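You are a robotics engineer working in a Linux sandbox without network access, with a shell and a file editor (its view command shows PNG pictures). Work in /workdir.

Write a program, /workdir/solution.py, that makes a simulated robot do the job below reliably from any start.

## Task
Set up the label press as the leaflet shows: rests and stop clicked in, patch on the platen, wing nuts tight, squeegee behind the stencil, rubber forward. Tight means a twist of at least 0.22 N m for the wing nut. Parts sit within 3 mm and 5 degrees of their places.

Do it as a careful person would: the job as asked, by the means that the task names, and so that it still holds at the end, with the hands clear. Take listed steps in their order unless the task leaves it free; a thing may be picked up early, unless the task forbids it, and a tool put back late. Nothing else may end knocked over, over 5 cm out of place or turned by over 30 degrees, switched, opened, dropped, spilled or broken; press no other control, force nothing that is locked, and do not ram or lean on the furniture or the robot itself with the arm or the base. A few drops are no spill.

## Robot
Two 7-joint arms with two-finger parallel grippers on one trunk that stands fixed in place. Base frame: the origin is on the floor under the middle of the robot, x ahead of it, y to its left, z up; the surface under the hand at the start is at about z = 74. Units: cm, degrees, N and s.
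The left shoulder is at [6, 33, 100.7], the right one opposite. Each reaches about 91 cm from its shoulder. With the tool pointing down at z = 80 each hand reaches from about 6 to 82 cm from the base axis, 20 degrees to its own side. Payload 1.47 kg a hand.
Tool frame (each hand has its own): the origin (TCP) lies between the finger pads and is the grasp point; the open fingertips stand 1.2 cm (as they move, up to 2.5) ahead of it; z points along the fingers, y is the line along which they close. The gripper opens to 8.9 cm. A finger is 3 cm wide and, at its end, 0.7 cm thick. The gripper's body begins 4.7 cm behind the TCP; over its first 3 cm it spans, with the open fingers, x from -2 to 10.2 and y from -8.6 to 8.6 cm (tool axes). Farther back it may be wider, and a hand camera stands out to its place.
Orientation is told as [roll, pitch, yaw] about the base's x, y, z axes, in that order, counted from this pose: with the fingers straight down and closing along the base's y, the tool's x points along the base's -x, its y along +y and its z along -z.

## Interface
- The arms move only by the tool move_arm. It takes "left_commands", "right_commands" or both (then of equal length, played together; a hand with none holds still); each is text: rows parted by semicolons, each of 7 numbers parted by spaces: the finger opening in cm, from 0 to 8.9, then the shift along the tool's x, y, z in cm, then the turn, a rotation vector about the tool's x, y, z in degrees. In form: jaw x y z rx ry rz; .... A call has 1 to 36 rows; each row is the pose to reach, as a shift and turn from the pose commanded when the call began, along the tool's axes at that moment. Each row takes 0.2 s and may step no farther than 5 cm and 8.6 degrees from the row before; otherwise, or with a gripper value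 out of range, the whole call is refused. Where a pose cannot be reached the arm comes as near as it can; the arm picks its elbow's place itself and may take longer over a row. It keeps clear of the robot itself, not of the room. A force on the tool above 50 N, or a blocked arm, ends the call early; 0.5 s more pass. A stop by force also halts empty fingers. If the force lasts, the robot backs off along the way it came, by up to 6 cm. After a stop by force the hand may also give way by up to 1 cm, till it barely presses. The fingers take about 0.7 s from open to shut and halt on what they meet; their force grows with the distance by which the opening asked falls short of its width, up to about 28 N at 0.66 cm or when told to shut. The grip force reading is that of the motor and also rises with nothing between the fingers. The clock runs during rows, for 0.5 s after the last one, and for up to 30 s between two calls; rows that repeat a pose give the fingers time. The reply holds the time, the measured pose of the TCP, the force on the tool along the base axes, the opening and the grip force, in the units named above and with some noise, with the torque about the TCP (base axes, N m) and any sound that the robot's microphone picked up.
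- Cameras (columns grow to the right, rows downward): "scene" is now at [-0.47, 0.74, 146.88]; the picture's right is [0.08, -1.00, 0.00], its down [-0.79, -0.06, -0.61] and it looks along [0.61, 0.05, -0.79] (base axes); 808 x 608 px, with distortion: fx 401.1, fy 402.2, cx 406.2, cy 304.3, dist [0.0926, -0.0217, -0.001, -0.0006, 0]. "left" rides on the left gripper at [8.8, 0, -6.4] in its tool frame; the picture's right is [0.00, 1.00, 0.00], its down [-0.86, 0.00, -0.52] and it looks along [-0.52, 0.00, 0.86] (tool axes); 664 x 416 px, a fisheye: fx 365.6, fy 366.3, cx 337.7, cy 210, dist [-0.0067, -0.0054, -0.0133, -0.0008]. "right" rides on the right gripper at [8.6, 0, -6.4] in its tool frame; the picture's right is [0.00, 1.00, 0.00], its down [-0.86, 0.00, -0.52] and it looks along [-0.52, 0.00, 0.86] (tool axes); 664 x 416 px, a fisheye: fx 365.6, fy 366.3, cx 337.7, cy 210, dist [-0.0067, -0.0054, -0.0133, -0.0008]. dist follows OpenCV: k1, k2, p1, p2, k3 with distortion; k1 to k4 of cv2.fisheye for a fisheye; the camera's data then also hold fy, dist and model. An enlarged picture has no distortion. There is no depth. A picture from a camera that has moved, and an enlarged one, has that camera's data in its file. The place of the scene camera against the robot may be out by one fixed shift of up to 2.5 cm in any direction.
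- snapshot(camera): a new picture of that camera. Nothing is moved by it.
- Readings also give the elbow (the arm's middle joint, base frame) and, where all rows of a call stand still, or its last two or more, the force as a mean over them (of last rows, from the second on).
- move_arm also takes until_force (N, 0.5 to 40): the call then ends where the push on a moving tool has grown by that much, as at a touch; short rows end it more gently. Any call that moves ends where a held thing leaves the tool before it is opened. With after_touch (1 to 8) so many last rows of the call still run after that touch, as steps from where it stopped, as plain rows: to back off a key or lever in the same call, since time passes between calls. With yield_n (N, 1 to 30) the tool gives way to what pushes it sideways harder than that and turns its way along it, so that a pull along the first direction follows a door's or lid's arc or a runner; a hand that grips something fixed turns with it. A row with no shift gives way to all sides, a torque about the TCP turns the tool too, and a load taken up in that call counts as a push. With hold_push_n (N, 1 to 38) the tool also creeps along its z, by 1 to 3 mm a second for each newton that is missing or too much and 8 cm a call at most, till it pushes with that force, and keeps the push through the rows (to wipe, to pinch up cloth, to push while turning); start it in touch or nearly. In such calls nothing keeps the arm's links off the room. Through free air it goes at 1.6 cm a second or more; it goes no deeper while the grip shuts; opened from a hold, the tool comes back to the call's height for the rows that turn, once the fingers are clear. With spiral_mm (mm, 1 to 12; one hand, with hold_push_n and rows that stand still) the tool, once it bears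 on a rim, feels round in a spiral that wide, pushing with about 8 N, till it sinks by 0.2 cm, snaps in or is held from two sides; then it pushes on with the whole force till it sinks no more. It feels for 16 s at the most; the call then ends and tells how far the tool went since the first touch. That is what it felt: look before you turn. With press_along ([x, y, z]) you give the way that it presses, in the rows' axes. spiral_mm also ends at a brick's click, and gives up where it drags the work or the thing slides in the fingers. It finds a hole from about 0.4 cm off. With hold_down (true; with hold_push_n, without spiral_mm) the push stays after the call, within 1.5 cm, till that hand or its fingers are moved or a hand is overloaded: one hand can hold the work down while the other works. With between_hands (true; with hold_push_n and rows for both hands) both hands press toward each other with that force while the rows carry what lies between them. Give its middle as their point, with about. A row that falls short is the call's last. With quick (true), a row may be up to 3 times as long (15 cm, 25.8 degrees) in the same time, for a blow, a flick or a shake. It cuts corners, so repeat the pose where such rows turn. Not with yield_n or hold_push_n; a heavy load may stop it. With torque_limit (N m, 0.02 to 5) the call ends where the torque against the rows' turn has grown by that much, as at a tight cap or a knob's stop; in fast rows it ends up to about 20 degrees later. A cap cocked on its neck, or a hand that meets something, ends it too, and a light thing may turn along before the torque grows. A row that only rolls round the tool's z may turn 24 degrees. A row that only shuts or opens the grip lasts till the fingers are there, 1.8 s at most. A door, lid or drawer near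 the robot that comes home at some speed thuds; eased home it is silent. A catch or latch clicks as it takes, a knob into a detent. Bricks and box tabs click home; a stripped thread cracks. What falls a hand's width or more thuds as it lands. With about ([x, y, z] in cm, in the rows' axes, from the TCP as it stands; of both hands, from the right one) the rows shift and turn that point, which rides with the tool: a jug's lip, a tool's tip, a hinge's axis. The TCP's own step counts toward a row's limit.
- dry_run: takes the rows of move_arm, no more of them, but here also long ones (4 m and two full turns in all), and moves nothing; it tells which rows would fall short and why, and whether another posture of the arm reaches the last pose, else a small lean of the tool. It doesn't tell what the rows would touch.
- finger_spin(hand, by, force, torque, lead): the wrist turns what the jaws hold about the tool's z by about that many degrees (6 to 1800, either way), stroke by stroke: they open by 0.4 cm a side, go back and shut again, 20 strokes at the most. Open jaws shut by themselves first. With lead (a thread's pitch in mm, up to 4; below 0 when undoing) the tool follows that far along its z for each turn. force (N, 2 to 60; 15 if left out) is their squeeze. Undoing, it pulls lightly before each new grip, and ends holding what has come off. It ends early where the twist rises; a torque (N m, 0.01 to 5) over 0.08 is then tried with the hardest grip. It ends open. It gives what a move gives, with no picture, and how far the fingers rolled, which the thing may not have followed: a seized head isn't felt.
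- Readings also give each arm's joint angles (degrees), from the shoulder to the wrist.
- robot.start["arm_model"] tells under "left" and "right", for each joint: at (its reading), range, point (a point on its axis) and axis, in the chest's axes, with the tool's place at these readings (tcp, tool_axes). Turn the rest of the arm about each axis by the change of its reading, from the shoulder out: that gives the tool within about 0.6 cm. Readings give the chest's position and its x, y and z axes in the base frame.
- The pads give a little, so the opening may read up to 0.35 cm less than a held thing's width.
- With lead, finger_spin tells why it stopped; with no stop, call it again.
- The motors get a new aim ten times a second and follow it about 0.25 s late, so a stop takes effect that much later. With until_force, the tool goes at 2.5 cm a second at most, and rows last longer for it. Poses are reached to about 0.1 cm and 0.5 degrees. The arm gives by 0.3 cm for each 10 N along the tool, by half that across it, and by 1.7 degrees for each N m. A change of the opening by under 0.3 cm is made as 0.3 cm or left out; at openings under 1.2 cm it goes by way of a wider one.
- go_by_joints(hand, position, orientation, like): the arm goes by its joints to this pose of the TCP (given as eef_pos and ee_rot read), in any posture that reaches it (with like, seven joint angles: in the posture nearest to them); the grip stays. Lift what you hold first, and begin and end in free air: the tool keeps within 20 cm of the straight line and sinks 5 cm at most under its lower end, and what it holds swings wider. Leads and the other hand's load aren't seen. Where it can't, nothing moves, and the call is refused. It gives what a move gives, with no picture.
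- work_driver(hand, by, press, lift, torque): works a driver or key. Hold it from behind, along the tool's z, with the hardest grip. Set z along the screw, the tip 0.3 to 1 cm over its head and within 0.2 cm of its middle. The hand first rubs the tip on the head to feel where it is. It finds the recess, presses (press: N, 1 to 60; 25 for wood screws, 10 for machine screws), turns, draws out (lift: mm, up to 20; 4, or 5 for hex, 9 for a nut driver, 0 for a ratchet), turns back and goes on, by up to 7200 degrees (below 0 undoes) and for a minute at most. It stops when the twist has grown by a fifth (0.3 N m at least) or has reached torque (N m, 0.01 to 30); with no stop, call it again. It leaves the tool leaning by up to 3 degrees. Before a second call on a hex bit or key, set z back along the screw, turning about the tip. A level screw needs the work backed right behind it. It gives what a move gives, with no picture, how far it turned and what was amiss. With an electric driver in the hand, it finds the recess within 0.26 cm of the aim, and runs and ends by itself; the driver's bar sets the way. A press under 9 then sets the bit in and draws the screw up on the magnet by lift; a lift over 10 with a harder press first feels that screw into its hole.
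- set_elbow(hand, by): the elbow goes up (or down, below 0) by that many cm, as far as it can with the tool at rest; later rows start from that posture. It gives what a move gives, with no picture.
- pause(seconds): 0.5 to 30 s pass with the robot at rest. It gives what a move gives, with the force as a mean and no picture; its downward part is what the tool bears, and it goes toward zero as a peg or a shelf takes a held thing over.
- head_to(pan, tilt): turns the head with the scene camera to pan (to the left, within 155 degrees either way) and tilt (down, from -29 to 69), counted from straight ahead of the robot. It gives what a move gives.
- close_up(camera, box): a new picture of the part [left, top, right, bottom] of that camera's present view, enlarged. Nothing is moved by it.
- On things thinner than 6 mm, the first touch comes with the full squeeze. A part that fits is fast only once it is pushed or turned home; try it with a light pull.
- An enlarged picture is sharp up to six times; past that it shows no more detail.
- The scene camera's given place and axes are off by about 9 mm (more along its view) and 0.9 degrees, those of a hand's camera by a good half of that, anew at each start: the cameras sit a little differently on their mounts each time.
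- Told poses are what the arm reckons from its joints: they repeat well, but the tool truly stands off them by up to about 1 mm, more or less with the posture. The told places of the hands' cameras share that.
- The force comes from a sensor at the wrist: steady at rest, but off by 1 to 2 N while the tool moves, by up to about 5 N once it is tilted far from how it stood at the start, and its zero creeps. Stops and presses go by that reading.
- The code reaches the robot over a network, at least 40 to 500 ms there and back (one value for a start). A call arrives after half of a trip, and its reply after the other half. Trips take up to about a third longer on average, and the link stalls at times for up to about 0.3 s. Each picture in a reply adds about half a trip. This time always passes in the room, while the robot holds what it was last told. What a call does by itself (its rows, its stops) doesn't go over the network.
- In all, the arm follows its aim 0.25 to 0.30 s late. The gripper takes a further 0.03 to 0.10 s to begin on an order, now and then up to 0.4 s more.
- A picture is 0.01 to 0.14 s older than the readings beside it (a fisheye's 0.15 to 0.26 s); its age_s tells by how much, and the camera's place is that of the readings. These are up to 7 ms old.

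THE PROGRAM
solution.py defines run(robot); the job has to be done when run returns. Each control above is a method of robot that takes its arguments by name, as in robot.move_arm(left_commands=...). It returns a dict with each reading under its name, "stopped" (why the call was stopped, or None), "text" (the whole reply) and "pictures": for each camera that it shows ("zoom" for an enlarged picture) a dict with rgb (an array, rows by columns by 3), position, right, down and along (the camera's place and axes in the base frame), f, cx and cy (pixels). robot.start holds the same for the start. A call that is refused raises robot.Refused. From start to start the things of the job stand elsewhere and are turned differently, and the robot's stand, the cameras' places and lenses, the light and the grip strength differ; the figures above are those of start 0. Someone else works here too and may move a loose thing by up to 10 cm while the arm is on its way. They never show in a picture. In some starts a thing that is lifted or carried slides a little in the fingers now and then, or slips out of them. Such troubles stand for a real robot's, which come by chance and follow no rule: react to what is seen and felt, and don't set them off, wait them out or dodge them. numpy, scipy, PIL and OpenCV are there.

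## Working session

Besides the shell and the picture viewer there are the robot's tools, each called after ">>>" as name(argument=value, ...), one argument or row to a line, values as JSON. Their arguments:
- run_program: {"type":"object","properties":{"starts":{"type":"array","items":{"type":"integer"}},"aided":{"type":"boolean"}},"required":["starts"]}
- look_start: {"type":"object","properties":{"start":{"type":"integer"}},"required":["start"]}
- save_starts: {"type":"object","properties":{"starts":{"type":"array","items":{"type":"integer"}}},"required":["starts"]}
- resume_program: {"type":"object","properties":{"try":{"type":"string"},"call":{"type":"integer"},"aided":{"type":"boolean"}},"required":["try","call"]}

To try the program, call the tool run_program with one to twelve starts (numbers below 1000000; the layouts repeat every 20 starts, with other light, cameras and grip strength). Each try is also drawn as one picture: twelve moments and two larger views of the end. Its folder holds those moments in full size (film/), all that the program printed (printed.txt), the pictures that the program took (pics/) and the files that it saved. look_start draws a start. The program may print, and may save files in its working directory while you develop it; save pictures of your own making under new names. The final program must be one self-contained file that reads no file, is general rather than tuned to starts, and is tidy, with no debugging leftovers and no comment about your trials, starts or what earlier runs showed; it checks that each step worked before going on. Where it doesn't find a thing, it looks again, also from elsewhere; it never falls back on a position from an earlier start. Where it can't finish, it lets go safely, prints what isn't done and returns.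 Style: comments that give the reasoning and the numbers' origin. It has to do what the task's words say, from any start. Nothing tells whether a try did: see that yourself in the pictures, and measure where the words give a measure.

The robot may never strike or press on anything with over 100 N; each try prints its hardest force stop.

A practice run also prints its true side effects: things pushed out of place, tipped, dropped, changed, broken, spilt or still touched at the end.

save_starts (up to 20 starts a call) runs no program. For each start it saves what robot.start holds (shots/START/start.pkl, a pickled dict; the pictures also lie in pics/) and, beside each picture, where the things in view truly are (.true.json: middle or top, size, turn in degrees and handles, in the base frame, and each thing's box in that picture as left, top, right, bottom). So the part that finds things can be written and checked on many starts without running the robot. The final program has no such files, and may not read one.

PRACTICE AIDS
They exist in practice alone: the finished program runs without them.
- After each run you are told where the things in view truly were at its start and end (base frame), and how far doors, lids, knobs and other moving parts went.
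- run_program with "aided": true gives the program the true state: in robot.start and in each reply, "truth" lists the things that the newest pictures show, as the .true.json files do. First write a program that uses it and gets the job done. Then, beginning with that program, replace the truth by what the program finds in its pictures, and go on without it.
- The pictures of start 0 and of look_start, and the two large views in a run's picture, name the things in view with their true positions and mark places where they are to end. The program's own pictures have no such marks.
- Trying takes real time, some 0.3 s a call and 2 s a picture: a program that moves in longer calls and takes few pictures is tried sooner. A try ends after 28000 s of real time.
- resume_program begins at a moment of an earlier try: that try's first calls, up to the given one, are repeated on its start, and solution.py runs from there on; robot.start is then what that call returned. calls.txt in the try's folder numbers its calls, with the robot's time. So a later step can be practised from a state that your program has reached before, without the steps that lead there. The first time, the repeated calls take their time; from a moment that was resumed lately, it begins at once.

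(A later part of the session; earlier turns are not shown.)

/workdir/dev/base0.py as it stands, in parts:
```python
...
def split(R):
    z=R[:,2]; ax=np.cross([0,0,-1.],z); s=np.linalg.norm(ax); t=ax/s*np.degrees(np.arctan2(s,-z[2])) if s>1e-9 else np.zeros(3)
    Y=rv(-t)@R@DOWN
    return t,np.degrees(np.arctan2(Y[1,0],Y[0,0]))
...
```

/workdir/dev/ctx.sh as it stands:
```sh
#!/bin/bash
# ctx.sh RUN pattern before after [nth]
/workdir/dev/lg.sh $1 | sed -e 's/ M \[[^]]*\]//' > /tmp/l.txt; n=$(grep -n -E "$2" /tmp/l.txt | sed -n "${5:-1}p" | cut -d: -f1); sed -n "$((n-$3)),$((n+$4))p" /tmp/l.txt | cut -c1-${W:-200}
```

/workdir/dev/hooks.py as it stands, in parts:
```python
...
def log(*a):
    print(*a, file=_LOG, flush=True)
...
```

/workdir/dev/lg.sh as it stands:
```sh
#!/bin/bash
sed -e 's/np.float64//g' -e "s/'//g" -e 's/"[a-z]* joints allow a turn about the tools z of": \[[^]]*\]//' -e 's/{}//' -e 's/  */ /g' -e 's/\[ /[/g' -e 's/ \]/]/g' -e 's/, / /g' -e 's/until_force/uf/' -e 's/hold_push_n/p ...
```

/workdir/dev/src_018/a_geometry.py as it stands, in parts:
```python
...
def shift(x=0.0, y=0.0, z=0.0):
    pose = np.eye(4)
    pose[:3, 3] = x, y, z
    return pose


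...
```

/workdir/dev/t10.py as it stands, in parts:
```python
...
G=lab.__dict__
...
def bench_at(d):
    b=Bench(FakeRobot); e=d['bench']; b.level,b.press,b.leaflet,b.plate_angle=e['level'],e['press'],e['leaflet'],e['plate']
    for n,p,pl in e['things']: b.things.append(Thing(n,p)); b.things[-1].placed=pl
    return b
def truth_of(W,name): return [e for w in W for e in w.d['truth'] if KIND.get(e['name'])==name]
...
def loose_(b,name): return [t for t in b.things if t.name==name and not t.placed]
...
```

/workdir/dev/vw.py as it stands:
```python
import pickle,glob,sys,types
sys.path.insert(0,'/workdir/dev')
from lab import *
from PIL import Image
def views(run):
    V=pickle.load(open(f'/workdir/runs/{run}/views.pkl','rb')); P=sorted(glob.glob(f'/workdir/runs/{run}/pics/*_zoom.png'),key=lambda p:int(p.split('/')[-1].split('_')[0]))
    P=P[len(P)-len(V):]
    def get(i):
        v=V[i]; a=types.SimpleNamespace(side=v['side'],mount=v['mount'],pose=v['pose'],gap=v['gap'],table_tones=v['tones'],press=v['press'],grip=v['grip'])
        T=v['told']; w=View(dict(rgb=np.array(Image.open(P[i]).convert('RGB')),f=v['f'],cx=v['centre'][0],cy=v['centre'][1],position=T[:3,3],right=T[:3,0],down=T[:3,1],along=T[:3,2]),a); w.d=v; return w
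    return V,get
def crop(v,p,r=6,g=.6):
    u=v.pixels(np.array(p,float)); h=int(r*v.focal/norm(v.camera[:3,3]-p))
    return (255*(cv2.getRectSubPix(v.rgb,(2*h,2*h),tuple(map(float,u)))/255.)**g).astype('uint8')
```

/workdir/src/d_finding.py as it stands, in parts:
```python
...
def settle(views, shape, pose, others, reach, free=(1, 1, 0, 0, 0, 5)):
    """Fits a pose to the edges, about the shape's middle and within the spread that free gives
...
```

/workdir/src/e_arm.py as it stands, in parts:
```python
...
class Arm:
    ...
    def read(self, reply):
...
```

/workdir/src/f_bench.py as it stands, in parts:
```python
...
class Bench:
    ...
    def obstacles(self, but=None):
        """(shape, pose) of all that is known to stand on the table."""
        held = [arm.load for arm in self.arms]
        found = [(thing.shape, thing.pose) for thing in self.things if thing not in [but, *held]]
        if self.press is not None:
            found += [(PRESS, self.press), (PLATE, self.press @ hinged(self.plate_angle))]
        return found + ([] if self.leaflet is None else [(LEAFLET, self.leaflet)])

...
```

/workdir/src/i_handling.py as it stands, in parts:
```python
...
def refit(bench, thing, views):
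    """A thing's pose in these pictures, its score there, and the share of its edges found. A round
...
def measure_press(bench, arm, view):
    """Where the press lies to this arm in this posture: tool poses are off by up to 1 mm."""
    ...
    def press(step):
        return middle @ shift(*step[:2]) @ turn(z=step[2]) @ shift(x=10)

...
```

View /workdir/runs/021_start418/film.png

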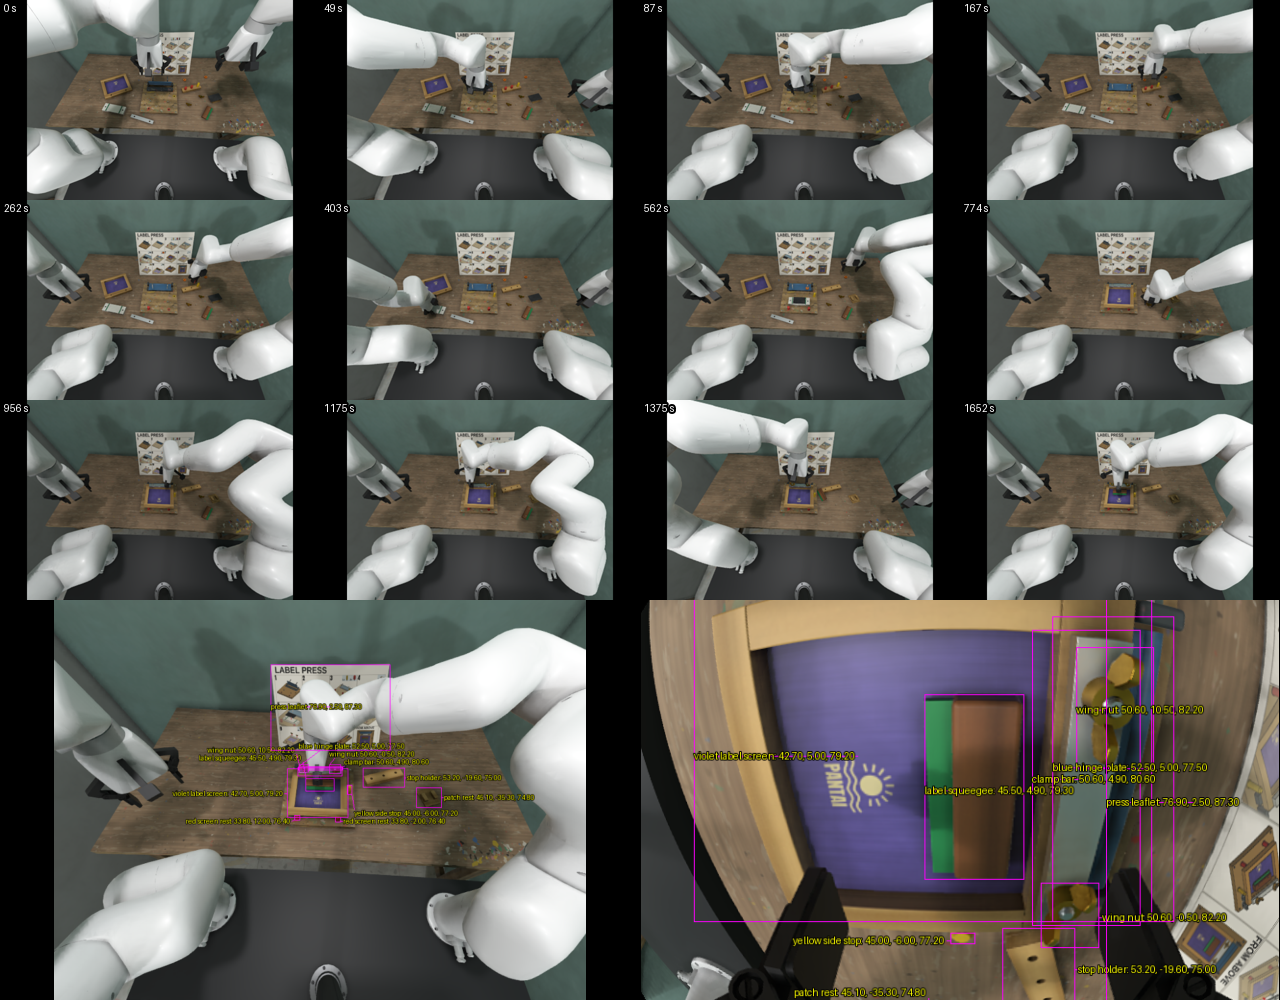

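```bash
cd /workdir; cat > dev/t13.py <<'EOF'
"""placement error of patch and squeegee: truth against the check's measurements"""
from t10 import *
import re,collections
from multiprocessing import Pool
exec(compile(open('/workdir/src/i_handling.py').read(),'i','exec'),G); globals().update({k:v for k,v in G.items() if not k.startswith('__')})
PL={'patch':(-15.1,0,3.6),'squeegee':(-9.2,0,4.45)}
def one(run):
    out=[]; V,get=views(run); L=open(f'/workdir/runs/{run}/log.txt').read().split('\n'); idx={v['n']:i for i,v in enumerate(V)}; last=None
    for l in L:
        m=re.match(r'\s*#(\d+) picture',l)
        if m: last=int(m.group(1))
        m=re.match(r'CHECK (patch|squeegee) 1 ',l)
        if m:
            name=m.group(1); w=get(idx[last]); b=bench_at(w.d); w.arm.load=None
            t=min(loose_(b,name),key=lambda t:norm(t.middle-w.hand[:3,3]))
            tp=np.array([round((b.press[0,3]-4.6)/5)*5+4.6,round(b.press[1,3]/5)*5])
            e=truth_of([w],name)[0]; true=np.array(e['centre'][:2])-tp-PL[name][:2]
            pose=refit(b,t,[w])[0]; m1=(pose-t.pose)[:2,3]
            P=measure_press(b,w.arm,w); m2=(pose-P@shift(*PL[name]))[:2,3]
            m3=(pose-w.arm.press@shift(*PL[name]))[:2,3]
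            ref=[x for x in b.things if x.name==('screen' if name=='squeegee' else 'platen')][0]
            R=settle([w],ref.shape,ref.pose,b.obstacles(ref),.15,(1,1,0,0,0,5))[0]; m4=(pose-R@inv(ref.pose)@t.pose*1)[:2,3]
            rn={'screen':(-11.95,0,4.3),'platen':(-15.1,0,1.8)}[ref.name]
            m4=pose[:2,3]-R[:2,3]-(np.array(PL[name])-rn)[:2]; er=truth_of([w],ref.name)[0]; t4=np.array(e['centre'][:2])-er['centre'][:2]-(np.array(PL[name])-rn)[:2]
            out.append((name,run,w.d['side'][0],np.degrees(np.arctan2(w.hand[1,0],w.hand[0,0])),true,m1,m2,m3,t4,m4))
    return out
if __name__=='__main__':
    runs=[r.split('/')[-1] for p in sys.argv[1:] for r in sorted(glob.glob(f'/workdir/runs/{p}*'))]
    R=[x for o in Pool(2).map(one,runs) for x in o]
    for name in PL:
        S=[r for r in R if r[0]==name]
        for r in S: print(r[0][:3],r[1][-3:],r[2],'%4.0f'%r[3],'true',r[4],'m1',r[5],'m2',r[6],'rel true',r[8],'m4',r[9])
        T=np.array([r[4] for r in S]); print(name,'true mean',T.mean(0),'rms',np.sqrt((T**2).mean(0)))
        for k in (5,6,7): D=np.array([r[k]-r[4] for r in S]); print(' m',k-4,'err mean',D.mean(0),'sd',D.std(0))
        D=np.array([r[9]-r[8] for r in S]); print(' m4 err mean',D.mean(0),'sd',D.std(0))
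EOF
cd dev; python t13.py 017 020
```

```text
pat 200 r   90 true [-0.1  0. ] m1 [-0.09  0.07] m2 [-0.11  0.03] rel true [-0.2  0. ] m4 [-0.15  0.05]
pat 201 r   90 true [0. 0.] m1 [-0.03 -0.01] m2 [-0.03  0.04] rel true [-0.1  0. ] m4 [-0.12 -0.06]
pat 203 r   90 true [-0.  -0.1] m1 [ 0.02 -0.42] m2 [ 0.08 -0.34] rel true [ 0.  -0.1] m4 [ 0.04 -0.45]
pat 205 r   90 true [ 0.3 -0.2] m1 [0.43 0.1 ] m2 [ 0.33 -0.  ] rel true [ 0.3 -0.1] m4 [ 0.31 -0.05]
pat 205 l  -90 true [-0.  -0.1] m1 [-0.1  -0.13] m2 [-0.05 -0.11] rel true [-0.1  0. ] m4 [-0.13 -0.05]
pat 207 r   90 true [-0.   0.1] m1 [-0.06  0.19] m2 [-0.06  0.17] rel true [0.  0.1] m4 [-0.11  0.17]
pat 210 r   90 true [-0.1  0. ] m1 [0.05 0.08] m2 [-0.13  0.03] rel true [-0.1  0. ] m4 [-0.12  0.01]
pat 212 r   90 true [-0.  -0.1] m1 [0.08 0.14] m2 [0.08 0.07] rel true [ 0.  -0.1] m4 [0.11 0.05]
pat 213 r   90 true [ 0.1 -0.1] m1 [0.15 0.07] m2 [0.17 0.06] rel true [ 0.1 -0.1] m4 [0.12 0.03]
pat 214 r   90 true [-0.   0.1] m1 [-0.01  0.11] m2 [-0.01  0.11] rel true [0.  0.1] m4 [-0.01  0.14]
pat 217 r   90 true [0.1 0.1] m1 [0.13 0.17] m2 [0.16 0.19] rel true [0.1 0.1] m4 [0.1  0.14]
pat 402 r   90 true [-0.  0.] m1 [-0.07  0.09] m2 [-0.08  0.08] rel true [0. 0.] m4 [-0.1   0.02]
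pat 404 r   90 true [-0.  0.] m1 [0.04 0.03] m2 [0.08 0.15] rel true [ 0.  -0.1] m4 [-0.01 -0.  ]
pat 406 r   90 true [-0.  0.] m1 [0.08 0.08] m2 [0.07 0.08] rel true [ 0.  -0.1] m4 [0.08 0.02]
pat 408 r   90 true [-0.  0.] m1 [-0.06  0.07] m2 [-0.07  0.06] rel true [0. 0.] m4 [-0.11  0.01]
pat 409 r   90 true [-0.  -0.1] m1 [-0.05  0.08] m2 [-0.05  0.06] rel true [-0.1 -0.1] m4 [-0.11  0.02]
pat 411 r   90 true [-0.  0.] m1 [0.1  0.11] m2 [0.09 0.07] rel true [0. 0.] m4 [0.11 0.04]
pat 415 r   90 true [-0.1  0. ] m1 [-0.1   0.13] m2 [-0.12  0.1 ] rel true [-0.1  0. ] m4 [-0.16  0.15]
pat 416 r   91 true [-0.2 -0.1] m1 [-0.01  0.1 ] m2 [-0.18  0.04] rel true [-0.2 -0.1] m4 [-0.23 -0.  ]
pat 418 r   90 true [ 0.1 -0.1] m1 [0.13 0.02] m2 [0.14 0.02] rel true [ 0.1 -0.1] m4 [ 0.17 -0.02]
pat 419 r   90 true [0.2 0.1] m1 [0.22 0.11] m2 [0.23 0.08] rel true [0.1 0.1] m4 [0.15 0.05]
patch true mean [ 0.01 -0.02] rms [0.1  0.08]
 m 1 err mean [0.03 0.08] sd [0.07 0.12]
 m 2 err mean [0.01 0.07] sd [0.06 0.09]
 m 3 err mean [0.03 0.08] sd [0.06 0.11]
 m4 err mean [0.   0.04] sd [0.06 0.11]
squ 201 l  -90 true [-0.1  0.1] m1 [-0.1   0.05] m2 [-0.09  0.05] rel true [-0.15  0.2 ] m4 [-0.12  0.1 ]
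squ 203 r  -90 true [-0.1 -0.2] m1 [-0.09 -0.18] m2 [-0.11 -0.21] rel true [-0.15 -0.2 ] m4 [-0.12 -0.23]
squ 205 r   90 true [0.1 0.1] m1 [0.14 0.12] m2 [0.09 0.14] rel true [0.05 0.1 ] m4 [0.07 0.09]
squ 212 r  -90 true [0.1 0.1] m1 [0.06 0.09] m2 [0.03 0.09] rel true [0.05 0.1 ] m4 [0.01 0.14]
squ 213 r   90 true [0.1 0.1] m1 [0.06 0.14] m2 [0.07 0.16] rel true [0.05 0.2 ] m4 [0.03 0.2 ]
squ 214 r   90 true [-0.1  0.1] m1 [-0.07  0.12] m2 [-0.11  0.16] rel true [-0.15  0.2 ] m4 [-0.12  0.25]
squ 217 r   90 true [0.  0.2] m1 [0.01 0.21] m2 [-0.01  0.23] rel true [-0.05  0.2 ] m4 [-0.04  0.24]
squ 404 r  -90 true [-0.  0.] m1 [-0.06 -0.  ] m2 [-0.04  0.  ] rel true [-0.05  0.  ] m4 [-0.08  0.05]
squ 406 r   90 true [0.1 0.2] m1 [0.05 0.2 ] m2 [0.02 0.18] rel true [0.05 0.2 ] m4 [0.01 0.23]
squ 408 r   90 true [-0.  0.] m1 [0.02 0.07] m2 [0.02 0.04] rel true [-0.05  0.1 ] m4 [0.01 0.1 ]
squ 409 r   90 true [0.1 0.1] m1 [0.1  0.14] m2 [0.12 0.17] rel true [0.05 0.1 ] m4 [0.06 0.16]
squ 411 r   90 true [0.1 0. ] m1 [ 0.07 -0.  ] m2 [0.06 0.03] rel true [0.05 0.  ] m4 [0.01 0.01]
squ 415 r   90 true [-0.   0.1] m1 [-0.06  0.18] m2 [-0.06  0.16] rel true [-0.05  0.1 ] m4 [-0.08  0.2 ]
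squ 416 l  -90 true [-0.2  0. ] m1 [-0.2   0.01] m2 [-0.2 -0. ] rel true [-0.15  0.  ] m4 [-0.11  0.02]
squ 419 r  -90 true [-0.1 -0.1] m1 [-0.12 -0.16] m2 [-0.11 -0.17] rel true [-0.15 -0.1 ] m4 [-0.14 -0.13]
squeegee true mean [-0.    0.05] rms [0.1  0.12]
 m 1 err mean [-0.01  0.01] sd [0.03 0.04]
 m 2 err mean [-0.02  0.02] sd [0.03 0.04]
 m 3 err mean [0.02 0.03] sd [0.04 0.06]
 m4 err mean [0.   0.02] sd [0.03 0.05]
```

```bash
cd /workdir; for r in 020_start419 020_start416 017_start205 020_start418; do echo == $r; W=170 dev/ctx.sh $r 'CHECK patch' 12 0 | grep -v 'picture'; done; for r in 020_start416 020_start406 017_start217; do echo == $r;  W=170 dev/ctx.sh $r 'CHECK squee' 24 0 | grep -v 'picture' | grep -E 'confirm|inhand|watch|press|touch|CHECK|4.8'; done
```

```text
== 020_start419
 #291 556s go_b r 1 jaw [] [-14.98 -0.01 10.51] [0 0.1 -90.6] F [-0.2 -0.2 0.2] gap 5.2
 #292 557s r 1 jaw [4.400] [-15.09 0.05 8.17] [0 0.1 -90.1] F [-0.1 0.5 0.3] gap 5.2
 watch patch fits [0.89 0.89 0.89 0.53 0.48] first (-0.03 -0.08 -0) vs truth [0.07 0.1 0.05] tilt 2
 press [0.02 -0.03 0. 0. 0. 0.04] abs [54.58 -0.11 74.01]
 #295 560s r 2 jaw [4.400] [-15.06 -0.07 6.68] [0 0.1 -90.1] F [0 0.2 0.1] gap 5.2
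 #296 562s r 9 jaw [4.400] {uf: 4} [-14.89 0.15 6.47] [0.2 0.1 -90.1] F [-0.2 0.5 0.4] gap 4.45 STOP row 6 the held thing left the tool; the commanded pose is now the mea
 lower left 0.68
 #297 564s r 2 jaw [5.800] [-14.89 0.16 6.47] [0.2 0.2 -90.1] F [-0.1 0.4 0.2] gap 5.84
 #298 566s r 6 jaw [5.800] [-14.91 0.14 12.48] [0.3 0.2 -90.1] F [-0.7 0.2 0.4] gap 5.84
 #299 567s r 2 jaw [8.900] [-14.9 0.14 12.45] [0.3 0.2 -90.1] F [-0.6 0 0.3] gap 8.88
CHECK patch 1 score 0.87 share 0.83 miss [-0.22 -0.11 -0.44] fit vs truth [-0. -0.07 0.06] tilt 0 goal vs truth [-0.22 -0.18 0.06] tilt 0
== 020_start416
 #307 529s r 1 jaw [4.400] [-15.1 -0.01 8.22] [0.1 0.3 -89.9] F [-0.1 0.2 0.3] gap 5.2
 watch patch fits [0.85 0.85 0.67 0.53 0.46] first (-0.02 0 0.03) vs truth [-0.02 0.08 -0.02] tilt 0
 press [-0.16 0.08 0. 0. 0. 0.34] abs [59.45 10.01 74.01]
 #310 532s r 2 jaw [4.400] [-15.36 0.01 6.7] [0 0.2 -89.8] F [-0.2 0 -0.1] gap 5.2
 #311 532s r 1 jaw [4.400] [-15.32 -0.01 6.71] [0 0.2 -89.9] F [-0.2 -0.1 -0.1] gap 5.2
 #312 535s r 9 jaw [4.400] {uf: 4} [-15.28 0.02 5.77] [0 0 -89.4] F [-0.9 -0.5 2.3] gap 5.2 STOP row 9 touch
 lower left -0.00
 #313 536s r 2 jaw [5.800] [-15.28 0.02 5.76] [0 0 -89.4] F [-0.1 -0.1 0.2] gap 5.8
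 #314 538s r 7 jaw [5.800] [-15.29 0.02 11.79] [0 0.1 -89.4] F [-0.1 -0.1 -0.2] gap 5.8
 #315 540s r 2 jaw [8.900] [-15.27 0.02 11.79] [0 0.1 -89.4] F [-0.1 0 0.1] gap 8.88
CHECK patch 1 score 0.85 share 0.64 miss [0.01 -0.1 0.53] fit vs truth [0.04 0.13 0.06] tilt 0 goal vs truth [0.05 0.03 0.06] tilt 0
== 017_start205
 press [-0.06 -0.02 0. 0. 0. 0.37] abs [54.58 4.85 74.01]
 #291 440s r 2 jaw [4.400] [-15.19 -0.19 6.64] [-0.2 0 -89.7] F [0.6 0.5 -0.5] gap 5.21
 #292 441s r 1 jaw [4.400] [-15.19 -0.16 6.69] [-0.2 0 -89.7] F [0.7 0.4 -0.5] gap 5.21
 #293 443s r 9 jaw [4.400] {uf: 4} [-15.17 -0.14 6.23] [-0.2 0 -89.7] F [0.6 0.6 0.5] gap 5.21 STOP row 7 touch
 lower left 0.43
 #294 460s r 3 jaw [4.400] {push: 8 spiral_mm: 4 press_along: [0 0.003 1.0]} [-14.8 -0.04 5.82] [-0.1 0.3 -90.2] F [0.9 2.2 6.7] gap 5.21 {the right tool went since the f
 #295 461s r 3 jaw [4.400] {uf: 4} [-14.8 -0.03 5.82] [-0.2 0.3 -90.1] F [0.3 -0.1 0.6] gap 5.21 STOP row 3 touch
 lower left 0.02
 #296 462s r 2 jaw [6.800] [-14.8 -0.04 5.81] [-0.2 0.3 -90.1] F [0.3 0 -0.3] gap 6.79
 #297 464s r 6 jaw [6.800] [-14.76 -0. 11.88] [-0.2 0.4 -90.1] F [0.3 0.2 -0.4] gap 6.79
 #298 465s r 2 jaw [8.900] [-14.79 -0.07 11.85] [-0.2 0.4 -90.1] F [0.8 0.2 -0.7] gap 8.88
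CHECK patch 1 share 0.74 miss [-0.43 -0.09 -0.8] fit vs truth [0.11 0.06 0.06] tilt 0 goal vs truth [-0.32 -0.04 0.06] tilt 0
== 020_start418
 #284 478s go_b r 1 jaw [] [-15.04 0.06 14.29] [0.2 -0.1 -89.9] F [0.1 -0.4 -0.1] gap 5.21
 #285 479s r 2 jaw [4.400] [-15.04 0.03 8.1] [0.2 -0.1 -89.9] F [0.5 0.1 -0.2] gap 5.21
 watch patch fits [0.88 0.88 0.87 0.38 0.54] first (-0.06 0.11 -0) vs truth [-0.02 0.14 0.01] tilt 1
 press [0.02 -0.01 0. 0. 0. -0.05] abs [54.66 5.07 74.07]
 #288 481s r 2 jaw [4.400] [-15.07 -0.04 6.57] [0.2 -0.2 -89.9] F [-0.1 0.3 -0.5] gap 5.21
 #289 484s r 9 jaw [4.400] {uf: 4} [-14.99 -0.01 5.81] [0.2 -0.1 -90.0] F [0.5 -0.4 0.6] gap 5.21 STOP row 9 touch
 lower left 0.10
 #290 485s r 2 jaw [5.810] [-15.04 -0.04 5.78] [0.2 -0.1 -90.0] F [0.2 -0.4 0] gap 5.81
 #291 487s r 6 jaw [5.810] [-15.02 -0. 11.84] [0.2 -0.1 -89.9] F [0.4 0.1 0] gap 5.81
 #292 488s r 2 jaw [8.900] [-15.03 -0.08 11.78] [0.2 -0.1 -89.9] F [0.3 -0.3 0.3] gap 8.89
CHECK patch 1 score 0.87 share 0.82 miss [-0.13 -0.02 -0.02] fit vs truth [0.09 0.18 0.12] tilt 0 goal vs truth [-0.04 0.16 0.12] tilt 0
== 020_start416
 confirm squeegee [-0.01 -0.1 0. 0. 0. 0.37] vs truth [-0.1 -0.04 0.03] tilt 0 score 0.77
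 #784 1374s l 2 jaw [5.600] [-28.61 -18.86 8.98] [0.1 0.4 84.2] F [-0.2 -0.9 -0.1] gap 5.6
 #785 1376s l 4 jaw [5.600] [-28.6 -19.03 6.] [0.1 0.3 84.8] F [0 -0.5 -0.2] gap 5.6
 inhand (0.69 -0.2 0.11 0.26)
 watch squeegee fits [0.78 0.78 0.65 0.58 0.55] first (-0.11 -0.05 -0.05) vs truth [0.02 -0.06 0.01] tilt 0
 press [0.02 -0.04 0. 0. 0. -0.12] abs [59.53 9.93 74.04]
 #800 1399s l 4 jaw [3.400] {uf: 4} [-9.29 0.05 7.64] [0 0.1 89.8] F [-0.4 -0.9 0.3] gap 4.2 STOP row 4 touch
 #801 1400s l 2 jaw [4.800] [-9.26 0.04 7.65] [0 0.1 89.8] F [-0.1 -0.3 -0.3] gap 4.8
 #802 1402s l 7 jaw [4.800] [-9.27 0.05 13.68] [-0.1 0.1 89.8] F [0 -0.7 -0.3] gap 4.8
CHECK squeegee 1 score 0.79 share 0.73 miss [-0.2 0.01 -0.21] fit vs truth [-0.07 -0.04 -0.01] tilt 0 goal vs truth [0.13 -0.06 -0.01] tilt 0
== 020_start406
 confirm squeegee [-0.02 -0.05 0. 0. 0. -0.13] vs truth [-0.03 -0. 0.07] tilt 0 score 0.81
 inhand (0.77 -0.04 -0.08 0.23)
 watch squeegee fits [0.76 0.76 0.74 0.62 0.59] first (-0.08 0.03 -0.01) vs truth [0.04 -0.03 0.05] tilt 0
 press [0.03 0.06 0. 0. 0. 0.18] abs [59.65 5.1 74.08]
 #699 1351s r 4 jaw [3.400] {uf: 4} [-9.08 0.09 7.65] [0.1 0.1 -89.8] F [0.6 -0.1 0.2] gap 4.21 STOP row 4 touch
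 #700 1352s r 2 jaw [4.810] [-9.08 0.09 7.65] [0.1 0.1 -89.8] F [0.4 -0.2 -0.1] gap 4.81
 #701 1355s r 7 jaw [4.810] [-9.16 0.06 13.57] [0 0.1 -89.8] F [0.5 0 -0.2] gap 4.81
CHECK squeegee 1 score 0.83 share 0.79 miss [0.05 0.2 -0.08] fit vs truth [-0.01 0.07 0.03] tilt 0 goal vs truth [-0.05 -0.13 0.03] tilt 0
== 017_start217
 confirm squeegee [-0.02 -0.05 0. 0. 0. 0.06] vs truth [-0.07 0.04 0.06] tilt 0 score 0.77
 inhand (0.77 -0.16 -0.05 0.32)
 watch squeegee fits [0.79 0.79 0.8 0.63 0.55] first (-0.02 -0.06 -0.03) vs truth [-0.01 -0.03 0.06] tilt 0
 press [0.01 0.05 0. 0. 0. -0.11] abs [64.57 0.1 74.06]
 #759 1614s r 5 jaw [3.400] {uf: 4} [-9.1 0.17 7.65] [0.2 0 -90.1] F [-0.6 1.7 1.0] gap 4.2 STOP row 5 touch
CHECK squeegee 1 share 0.78 miss [0.01 0.21 -0.08] fit vs truth [-0.02 0.12 0.01] tilt 0 goal vs truth [-0.03 -0.09 0.01] tilt 0
```

```bash
cd /workdir; ls; ls src dev; wc -l src/*; cat dev/build.sh
```

```text
dev
pics
runs
shots
solution.py
src
start0
dev:
ba.py
ba2.py
base0.py
build.sh
core1.py
ctx.sh
dims.py
e1.py
e2.py
e3.py
e4.py
ed.py
h.py
hooks.py
lab.py
lg.sh
maps.py
met.py
mkres.py
mont.py
prep.py
src_017
src_018
state.py
t1.py
t10.py
t11.py
t12.py
t13.py
t2.py
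t3.py
t4.py
t5.py
t6.py
t7.py
t8.py
t9.py
vw.py
x1.py
x2.py
x3.py
x4.py
x5.py
x6.py
x7.py

src:
a_geometry.py
b_shapes.py
c_vision.py
d_finding.py
e_arm.py
f_bench.py
g_survey.py
h_plan.py
i_handling.py
j_steps.py
k_run.py
  148 src/a_geometry.py
   89 src/b_shapes.py
  161 src/c_vision.py
  232 src/d_finding.py
  177 src/e_arm.py
  130 src/f_bench.py
  197 src/g_survey.py
  204 src/h_plan.py
  291 src/i_handling.py
  242 src/j_steps.py
   59 src/k_run.py
 1930 total
#!/bin/bash
# build.sh            -> final solution;  build.sh dev [extra.py] -> with logging hooks
cd /workdir
if [ "$1" = dev ]; then cat src/*.py $2 $3 dev/hooks.py > solution.py; else cat src/*.py > solution.py; fi
python -m pyflakes solution.py 2>/dev/null | head; python -c "import solution" && wc -l solution.py
```

```bash
cd /workdir; cat src/a_geometry.py src/b_shapes.py
```

```text
import collections
import contextlib
import functools
import itertools

import cv2
import numpy as np
from numpy.linalg import inv, norm
from scipy.spatial import ConvexHull
from scipy.spatial.transform import Rotation

# ---------------------------------------------------------------------------------------------
# Poses (4 x 4 matrices; cm and degrees) and shapes made of convex solids
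# ---------------------------------------------------------------------------------------------


def shift(x=0.0, y=0.0, z=0.0):
    pose = np.eye(4)
    pose[:3, 3] = x, y, z
    return pose


def turn(x=0.0, y=0.0, z=0.0):
    """The pose of a rotation vector."""
    pose = np.eye(4)
    pose[:3, :3] = cv2.Rodrigues(np.radians([x, y, z]))[0]
    return pose


def turn_of(pose):
    return Rotation.from_matrix(pose[:3, :3]).as_rotvec(degrees=True)


def carry(pose, points):
    return np.asarray(points, float) @ pose[:3, :3].T + pose[:3, 3]


def nudge(six):
    """The pose of a shift (first three numbers) and a rotation vector (last three)."""
    return shift(*six[:3]) @ turn(*six[3:6])


def six_of(pose):
    return np.r_[pose[:3, 3], turn_of(pose)]


def wrap(angle, period=360):
    return (angle + period / 2) % period - period / 2


def unit(vectors):
    return vectors / (norm(vectors, axis=-1, keepdims=True) + 1e-12)


def box(xs, ys, zs):
    """The corners of a box; a single number stands for the span from minus it to plus it."""
    spans = [span if np.ndim(span) else (-span, span) for span in (xs, ys, zs)]
    return np.array(list(itertools.product(*spans)), float)


def circle(radius, z, x=0.0, y=0.0, count=28):
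    angles = np.arange(count) * 2 * np.pi / count
    return np.c_[x + radius * np.cos(angles), y + radius * np.sin(angles), np.full(count, z)]


def rod(radius, low, high, x=0.0, y=0.0):
    return np.vstack([circle(radius, low, x, y), circle(radius, high, x, y)])


def slab(outline, ys):
    """An outline in x and z, given a thickness along y."""
    return np.array([(x, y, z) for x, z in outline for y in ys], float)


class Shape:
    """Convex solids, plus marks: closed outlines (holes, paint) on faces that look up.

    It keeps each solid's face planes, for sight lines and clearances, and points sampled
    along all edges with their direction and the normals of the two faces that meet there.
    """

    def __init__(self, solids, marks=(), step=0.25):
        self.solids, self.planes, rows = list(solids), [], []
        for index, solid in enumerate(self.solids):
            hull = ConvexHull(solid)
            self.planes.append(np.unique(hull.equations.round(4), axis=0))
            for face, neighbours in enumerate(hull.neighbors):
                for other in neighbours[neighbours > face]:
                    one, two = hull.equations[[face, other], :3]
                    if one @ two < 0.9999:
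                        ends = solid[np.intersect1d(hull.simplices[face], hull.simplices[other])]
                        rows += self._samples(*ends, one, two, one @ two < 0.8, index, step)
        for mark in marks:
            for ends in zip(mark, np.roll(mark, 1, axis=0)):
                rows += self._samples(*ends, (0, 0, 1), (0, 0, 1), True, -1, step)
        table = np.array(rows)
        self.points, self.along = table[:, 0:3], table[:, 3:6]
        self.normals = table[:, 6:9], table[:, 9:12]
        self.sharp, self.owner = table[:, 12] > 0, table[:, 13].astype(int)
        self.corners = np.vstack(self.solids)
        self.probes = np.vstack([self.corners, self.points])
        self.middle = (self.corners.min(0) + self.corners.max(0)) / 2
        self.radius = norm(self.corners - self.middle, axis=1).max()

    @staticmethod
    def _samples(start, end, one, two, sharp, owner, step):
        count = max(1, round(norm(end - start) / step))
        return [(*start + (end - start) * (k + 0.5) / count, *unit(end - start), *one, *two,
                 sharp, owner) for k in range(count)]

    def hides(self, eye, points, swell):
        """Which sight lines from the eye to the points pass through a solid, grown by swell."""
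        hidden = np.zeros(len(points), bool)
        for planes in self.planes:
            height = planes[:, :3] @ eye + planes[:, 3] - swell
            rate = (points - eye) @ planes[:, :3].T + 1e-9
            enter = np.where(rate < 0, -height / rate, 0).max(1)
            leave = np.where(rate > 0, -height / rate, 1).min(1)
            hidden |= np.maximum(enter, 0) < np.minimum(leave, 1)
        return hidden

    def distance(self, points, cap=3.0):
        """A lower bound on how far the nearest of the points lies outside the shape, up to cap."""
        points = points[norm(points - self.middle, axis=1) < self.radius + cap]
        for solid, planes in zip(self.solids, self.planes if len(points) else []):
            near = points[((points > solid.min(0) - cap) & (points < solid.max(0) + cap)).all(1)]
            if len(near):
                cap = min(cap, (near @ planes[:, :3].T + planes[:, 3]).max(1).min())
        return cap


def room_between(shape, pose, other, other_pose, cap):
    """The distance between two shapes, up to cap, from each one's edges to the other's faces."""
    relative = inv(other_pose) @ pose
    if norm(carry(relative, shape.middle) - other.middle) > shape.radius + other.radius + cap:
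        return cap
    cap = other.distance(carry(relative, shape.probes), cap)
    return shape.distance(carry(inv(relative), other.probes), cap)


def about_middle(shape, pose, six):
    """The pose after a shift and a turn about the shape's middle, in the axes it is given in."""
    middle = shift(*carry(pose, shape.middle))
    return middle @ nudge(six) @ inv(middle) @ pose


def lowest(shape, pose):
    return carry(pose, shape.corners)[:, 2].min()


# ---------------------------------------------------------------------------------------------
# What things look like. All sizes were measured with the hand cameras, to about 0.3 mm.
# The press's frame lies on the table under the hinge, with x away from the robot.
# ---------------------------------------------------------------------------------------------

BOARD_TOP = 1.8
HINGE_HEIGHT = 3.3
PLATE_TOP = 3.5
STUD_TOP = 8.5
STUDS = [(-4.0, -5.5), (-4.0, 5.5)]
PINS = [(-15.1, -6.2), (-15.1, 6.2)]
RED_SOCKETS = [(-20.8, 7.0), (-20.8, -7.0)]
YELLOW_SOCKET = (-9.6, -11.0)

PRESS = Shape(
    [box((-23.6, 2.4), 13, (0, BOARD_TOP)), box((-5.5, -2.5), 10, (BOARD_TOP, 3.0)),
     box(1.2, (8.8, 10), (BOARD_TOP, 4.3)), box(1.2, (-10, -8.8), (BOARD_TOP, 4.3))]
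    + [rod(0.39, BOARD_TOP, 3.1, *pin) for pin in PINS],
    [circle(radius, BOARD_TOP, *socket) for socket in RED_SOCKETS + [YELLOW_SOCKET]
     for radius in (1.05, 0.44)], step=0.5)
PLATE = Shape([box((-5.6, 0), 8.5, (3.1, PLATE_TOP))]
              + [rod(0.38, PLATE_TOP, STUD_TOP, *stud) for stud in STUDS], step=0.3)


def hinged(angle):
    """The hinge plate's pose in the press's frame when it is raised by this angle."""
    return shift(z=HINGE_HEIGHT) @ turn(y=angle) @ shift(z=-HINGE_HEIGHT)


# The leaflet's frame lies under the middle of its lower edge; it leans back, along x.
LEAFLET = Shape([slab([(0, 0), (0.3, 0), (19.3, 26.3), (19.1, 26.5)], (-21, 21))], step=1.0)

# The loose parts stand on their z = 0 and have their long side along y, as on the press.
WING = np.array([(0.75, 1.2), (0.85, 0.28), (1.52, 0.42), (2.08, 1.22), (2.03, 2.05),
                 (1.8, 2.3), (1.3, 2.3)])
SHAPES = {
    "rest": Shape([rod(0.9, 1.2, 3.7), rod(0.39, 0, 1.2)], step=0.12),
    "stop": Shape([np.vstack([rod(0.8, 1.2, 4.9), circle(0.55, 5.2)]), rod(0.39, 0, 1.2)],
                  step=0.15),
    "platen": Shape([box(2.8, 7.5, (0, 1.8)), box(2.8, (4.45, 4.93), (1.8, 2.15)),
                     box(2.8, (-4.93, -4.45), (1.8, 2.15))],
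                    [circle(0.46, 1.8, 0, y) for y in (-6.2, 6.2)], step=0.3),
    "patch": Shape([box(2.6, 4.25, (0, 0.5))]),
    "spacer": Shape([rod(1.2, 0, 0.8)], [circle(0.45, 0.8)], step=0.1),
    "screen": Shape([box((-7.2, 6.2), 7.8, (0, 0.15)), box((6.2, 9.4), 10, (0, 1.8)),
                     box((-9.4, -7.2), 10, (0, 1.8)), box((-7.2, 6.2), (7.8, 10), (0, 1.8)),
                     box((-7.2, 6.2), (-10, -7.8), (0, 1.8))],
                    [circle(0.5, 1.8, 7.95, y) for y in (-5.5, 5.5)], step=0.5),
    "bar": Shape([box(1.2, 8, (0, 1.0))], [circle(0.48, 1.0, 0, y) for y in (-5.5, 5.5)], step=0.3),
    "nut": Shape([rod(0.9, 0, 1.2)]
                 + [carry(turn(z=angle), slab(WING, (-0.22, 0.22))) for angle in (90, -90)],
                 [circle(0.43, 1.2)], step=0.12),
    "squeegee": Shape([box((-2.1, -0.9), 4.9, (0.55, 1.1)), box((-0.9, 2.1), 5, (0, 1.6))]),
    "holder": Shape([box(2, 7.5, (0, 2.0))], step=0.4),
    "patch rest": Shape([box(3.5, 3, (0, 0.4)), box(1.6, 2.6, (0.4, 1.6))], step=0.4),
}


def fingertip(gap):
    """How far the fingertips stand ahead of the TCP: they swing on links 5.5 cm long."""
    return np.sqrt(5.5 ** 2 - (gap / 2 - 0.9) ** 2) - 3.0


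def finger_solids(gap):
    """The two pads (rubber on steel), each with the thicker rib on its back."""
    tip, inner = fingertip(gap), gap / 2

    def outline(half):
        corner = ((half, 4.2), (half, 0.3), (half - 0.1, 0.1), (half - 0.3, 0))
        return [(x * side, tip - z) for x, z in corner for side in (-1, 1)]

    return [solid for side in (-1, 1) for solid in (
        np.vstack([slab(outline(1.42), side * np.array([inner + 0.06])),
                   slab(outline(1.62), side * np.array([inner + 0.12, inner + 0.71]))]),
        box(0.9, (side * inner, side * (inner + 1.4)), (tip - 4.2, tip - 1.0)))]


def hand_solids(gap):
    """Fingers, their links, the gripper's body, the camera, and the wrist behind them."""
    tip, inner = fingertip(gap), gap / 2
    links = [np.vstack([box(1.5, (side * inner, side * (inner + 2.0)), (tip - 5.3, tip - 3.9)),
                        box(0.8, (side * 3, side * min(inner + 5.2, 8.8)), (-9, tip - 7.0))])
             for side in (-1, 1)]
    body = np.vstack([box(2.3, 5, (-6, -4.7)), box(3.8, 4.6, (-16, -15))])
    camera = np.vstack([box((7.4, 11), 1.5, (-10.5, -6.4)), box((3, 4), 1, (-14, -12))])
    return finger_solids(gap) + links + [body, camera, box((-5.8, -3), 2, (-12.2, -8.4)),
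                                         carry(shift(z=-27), rod(4.6, 0, 11))[::4]]
```

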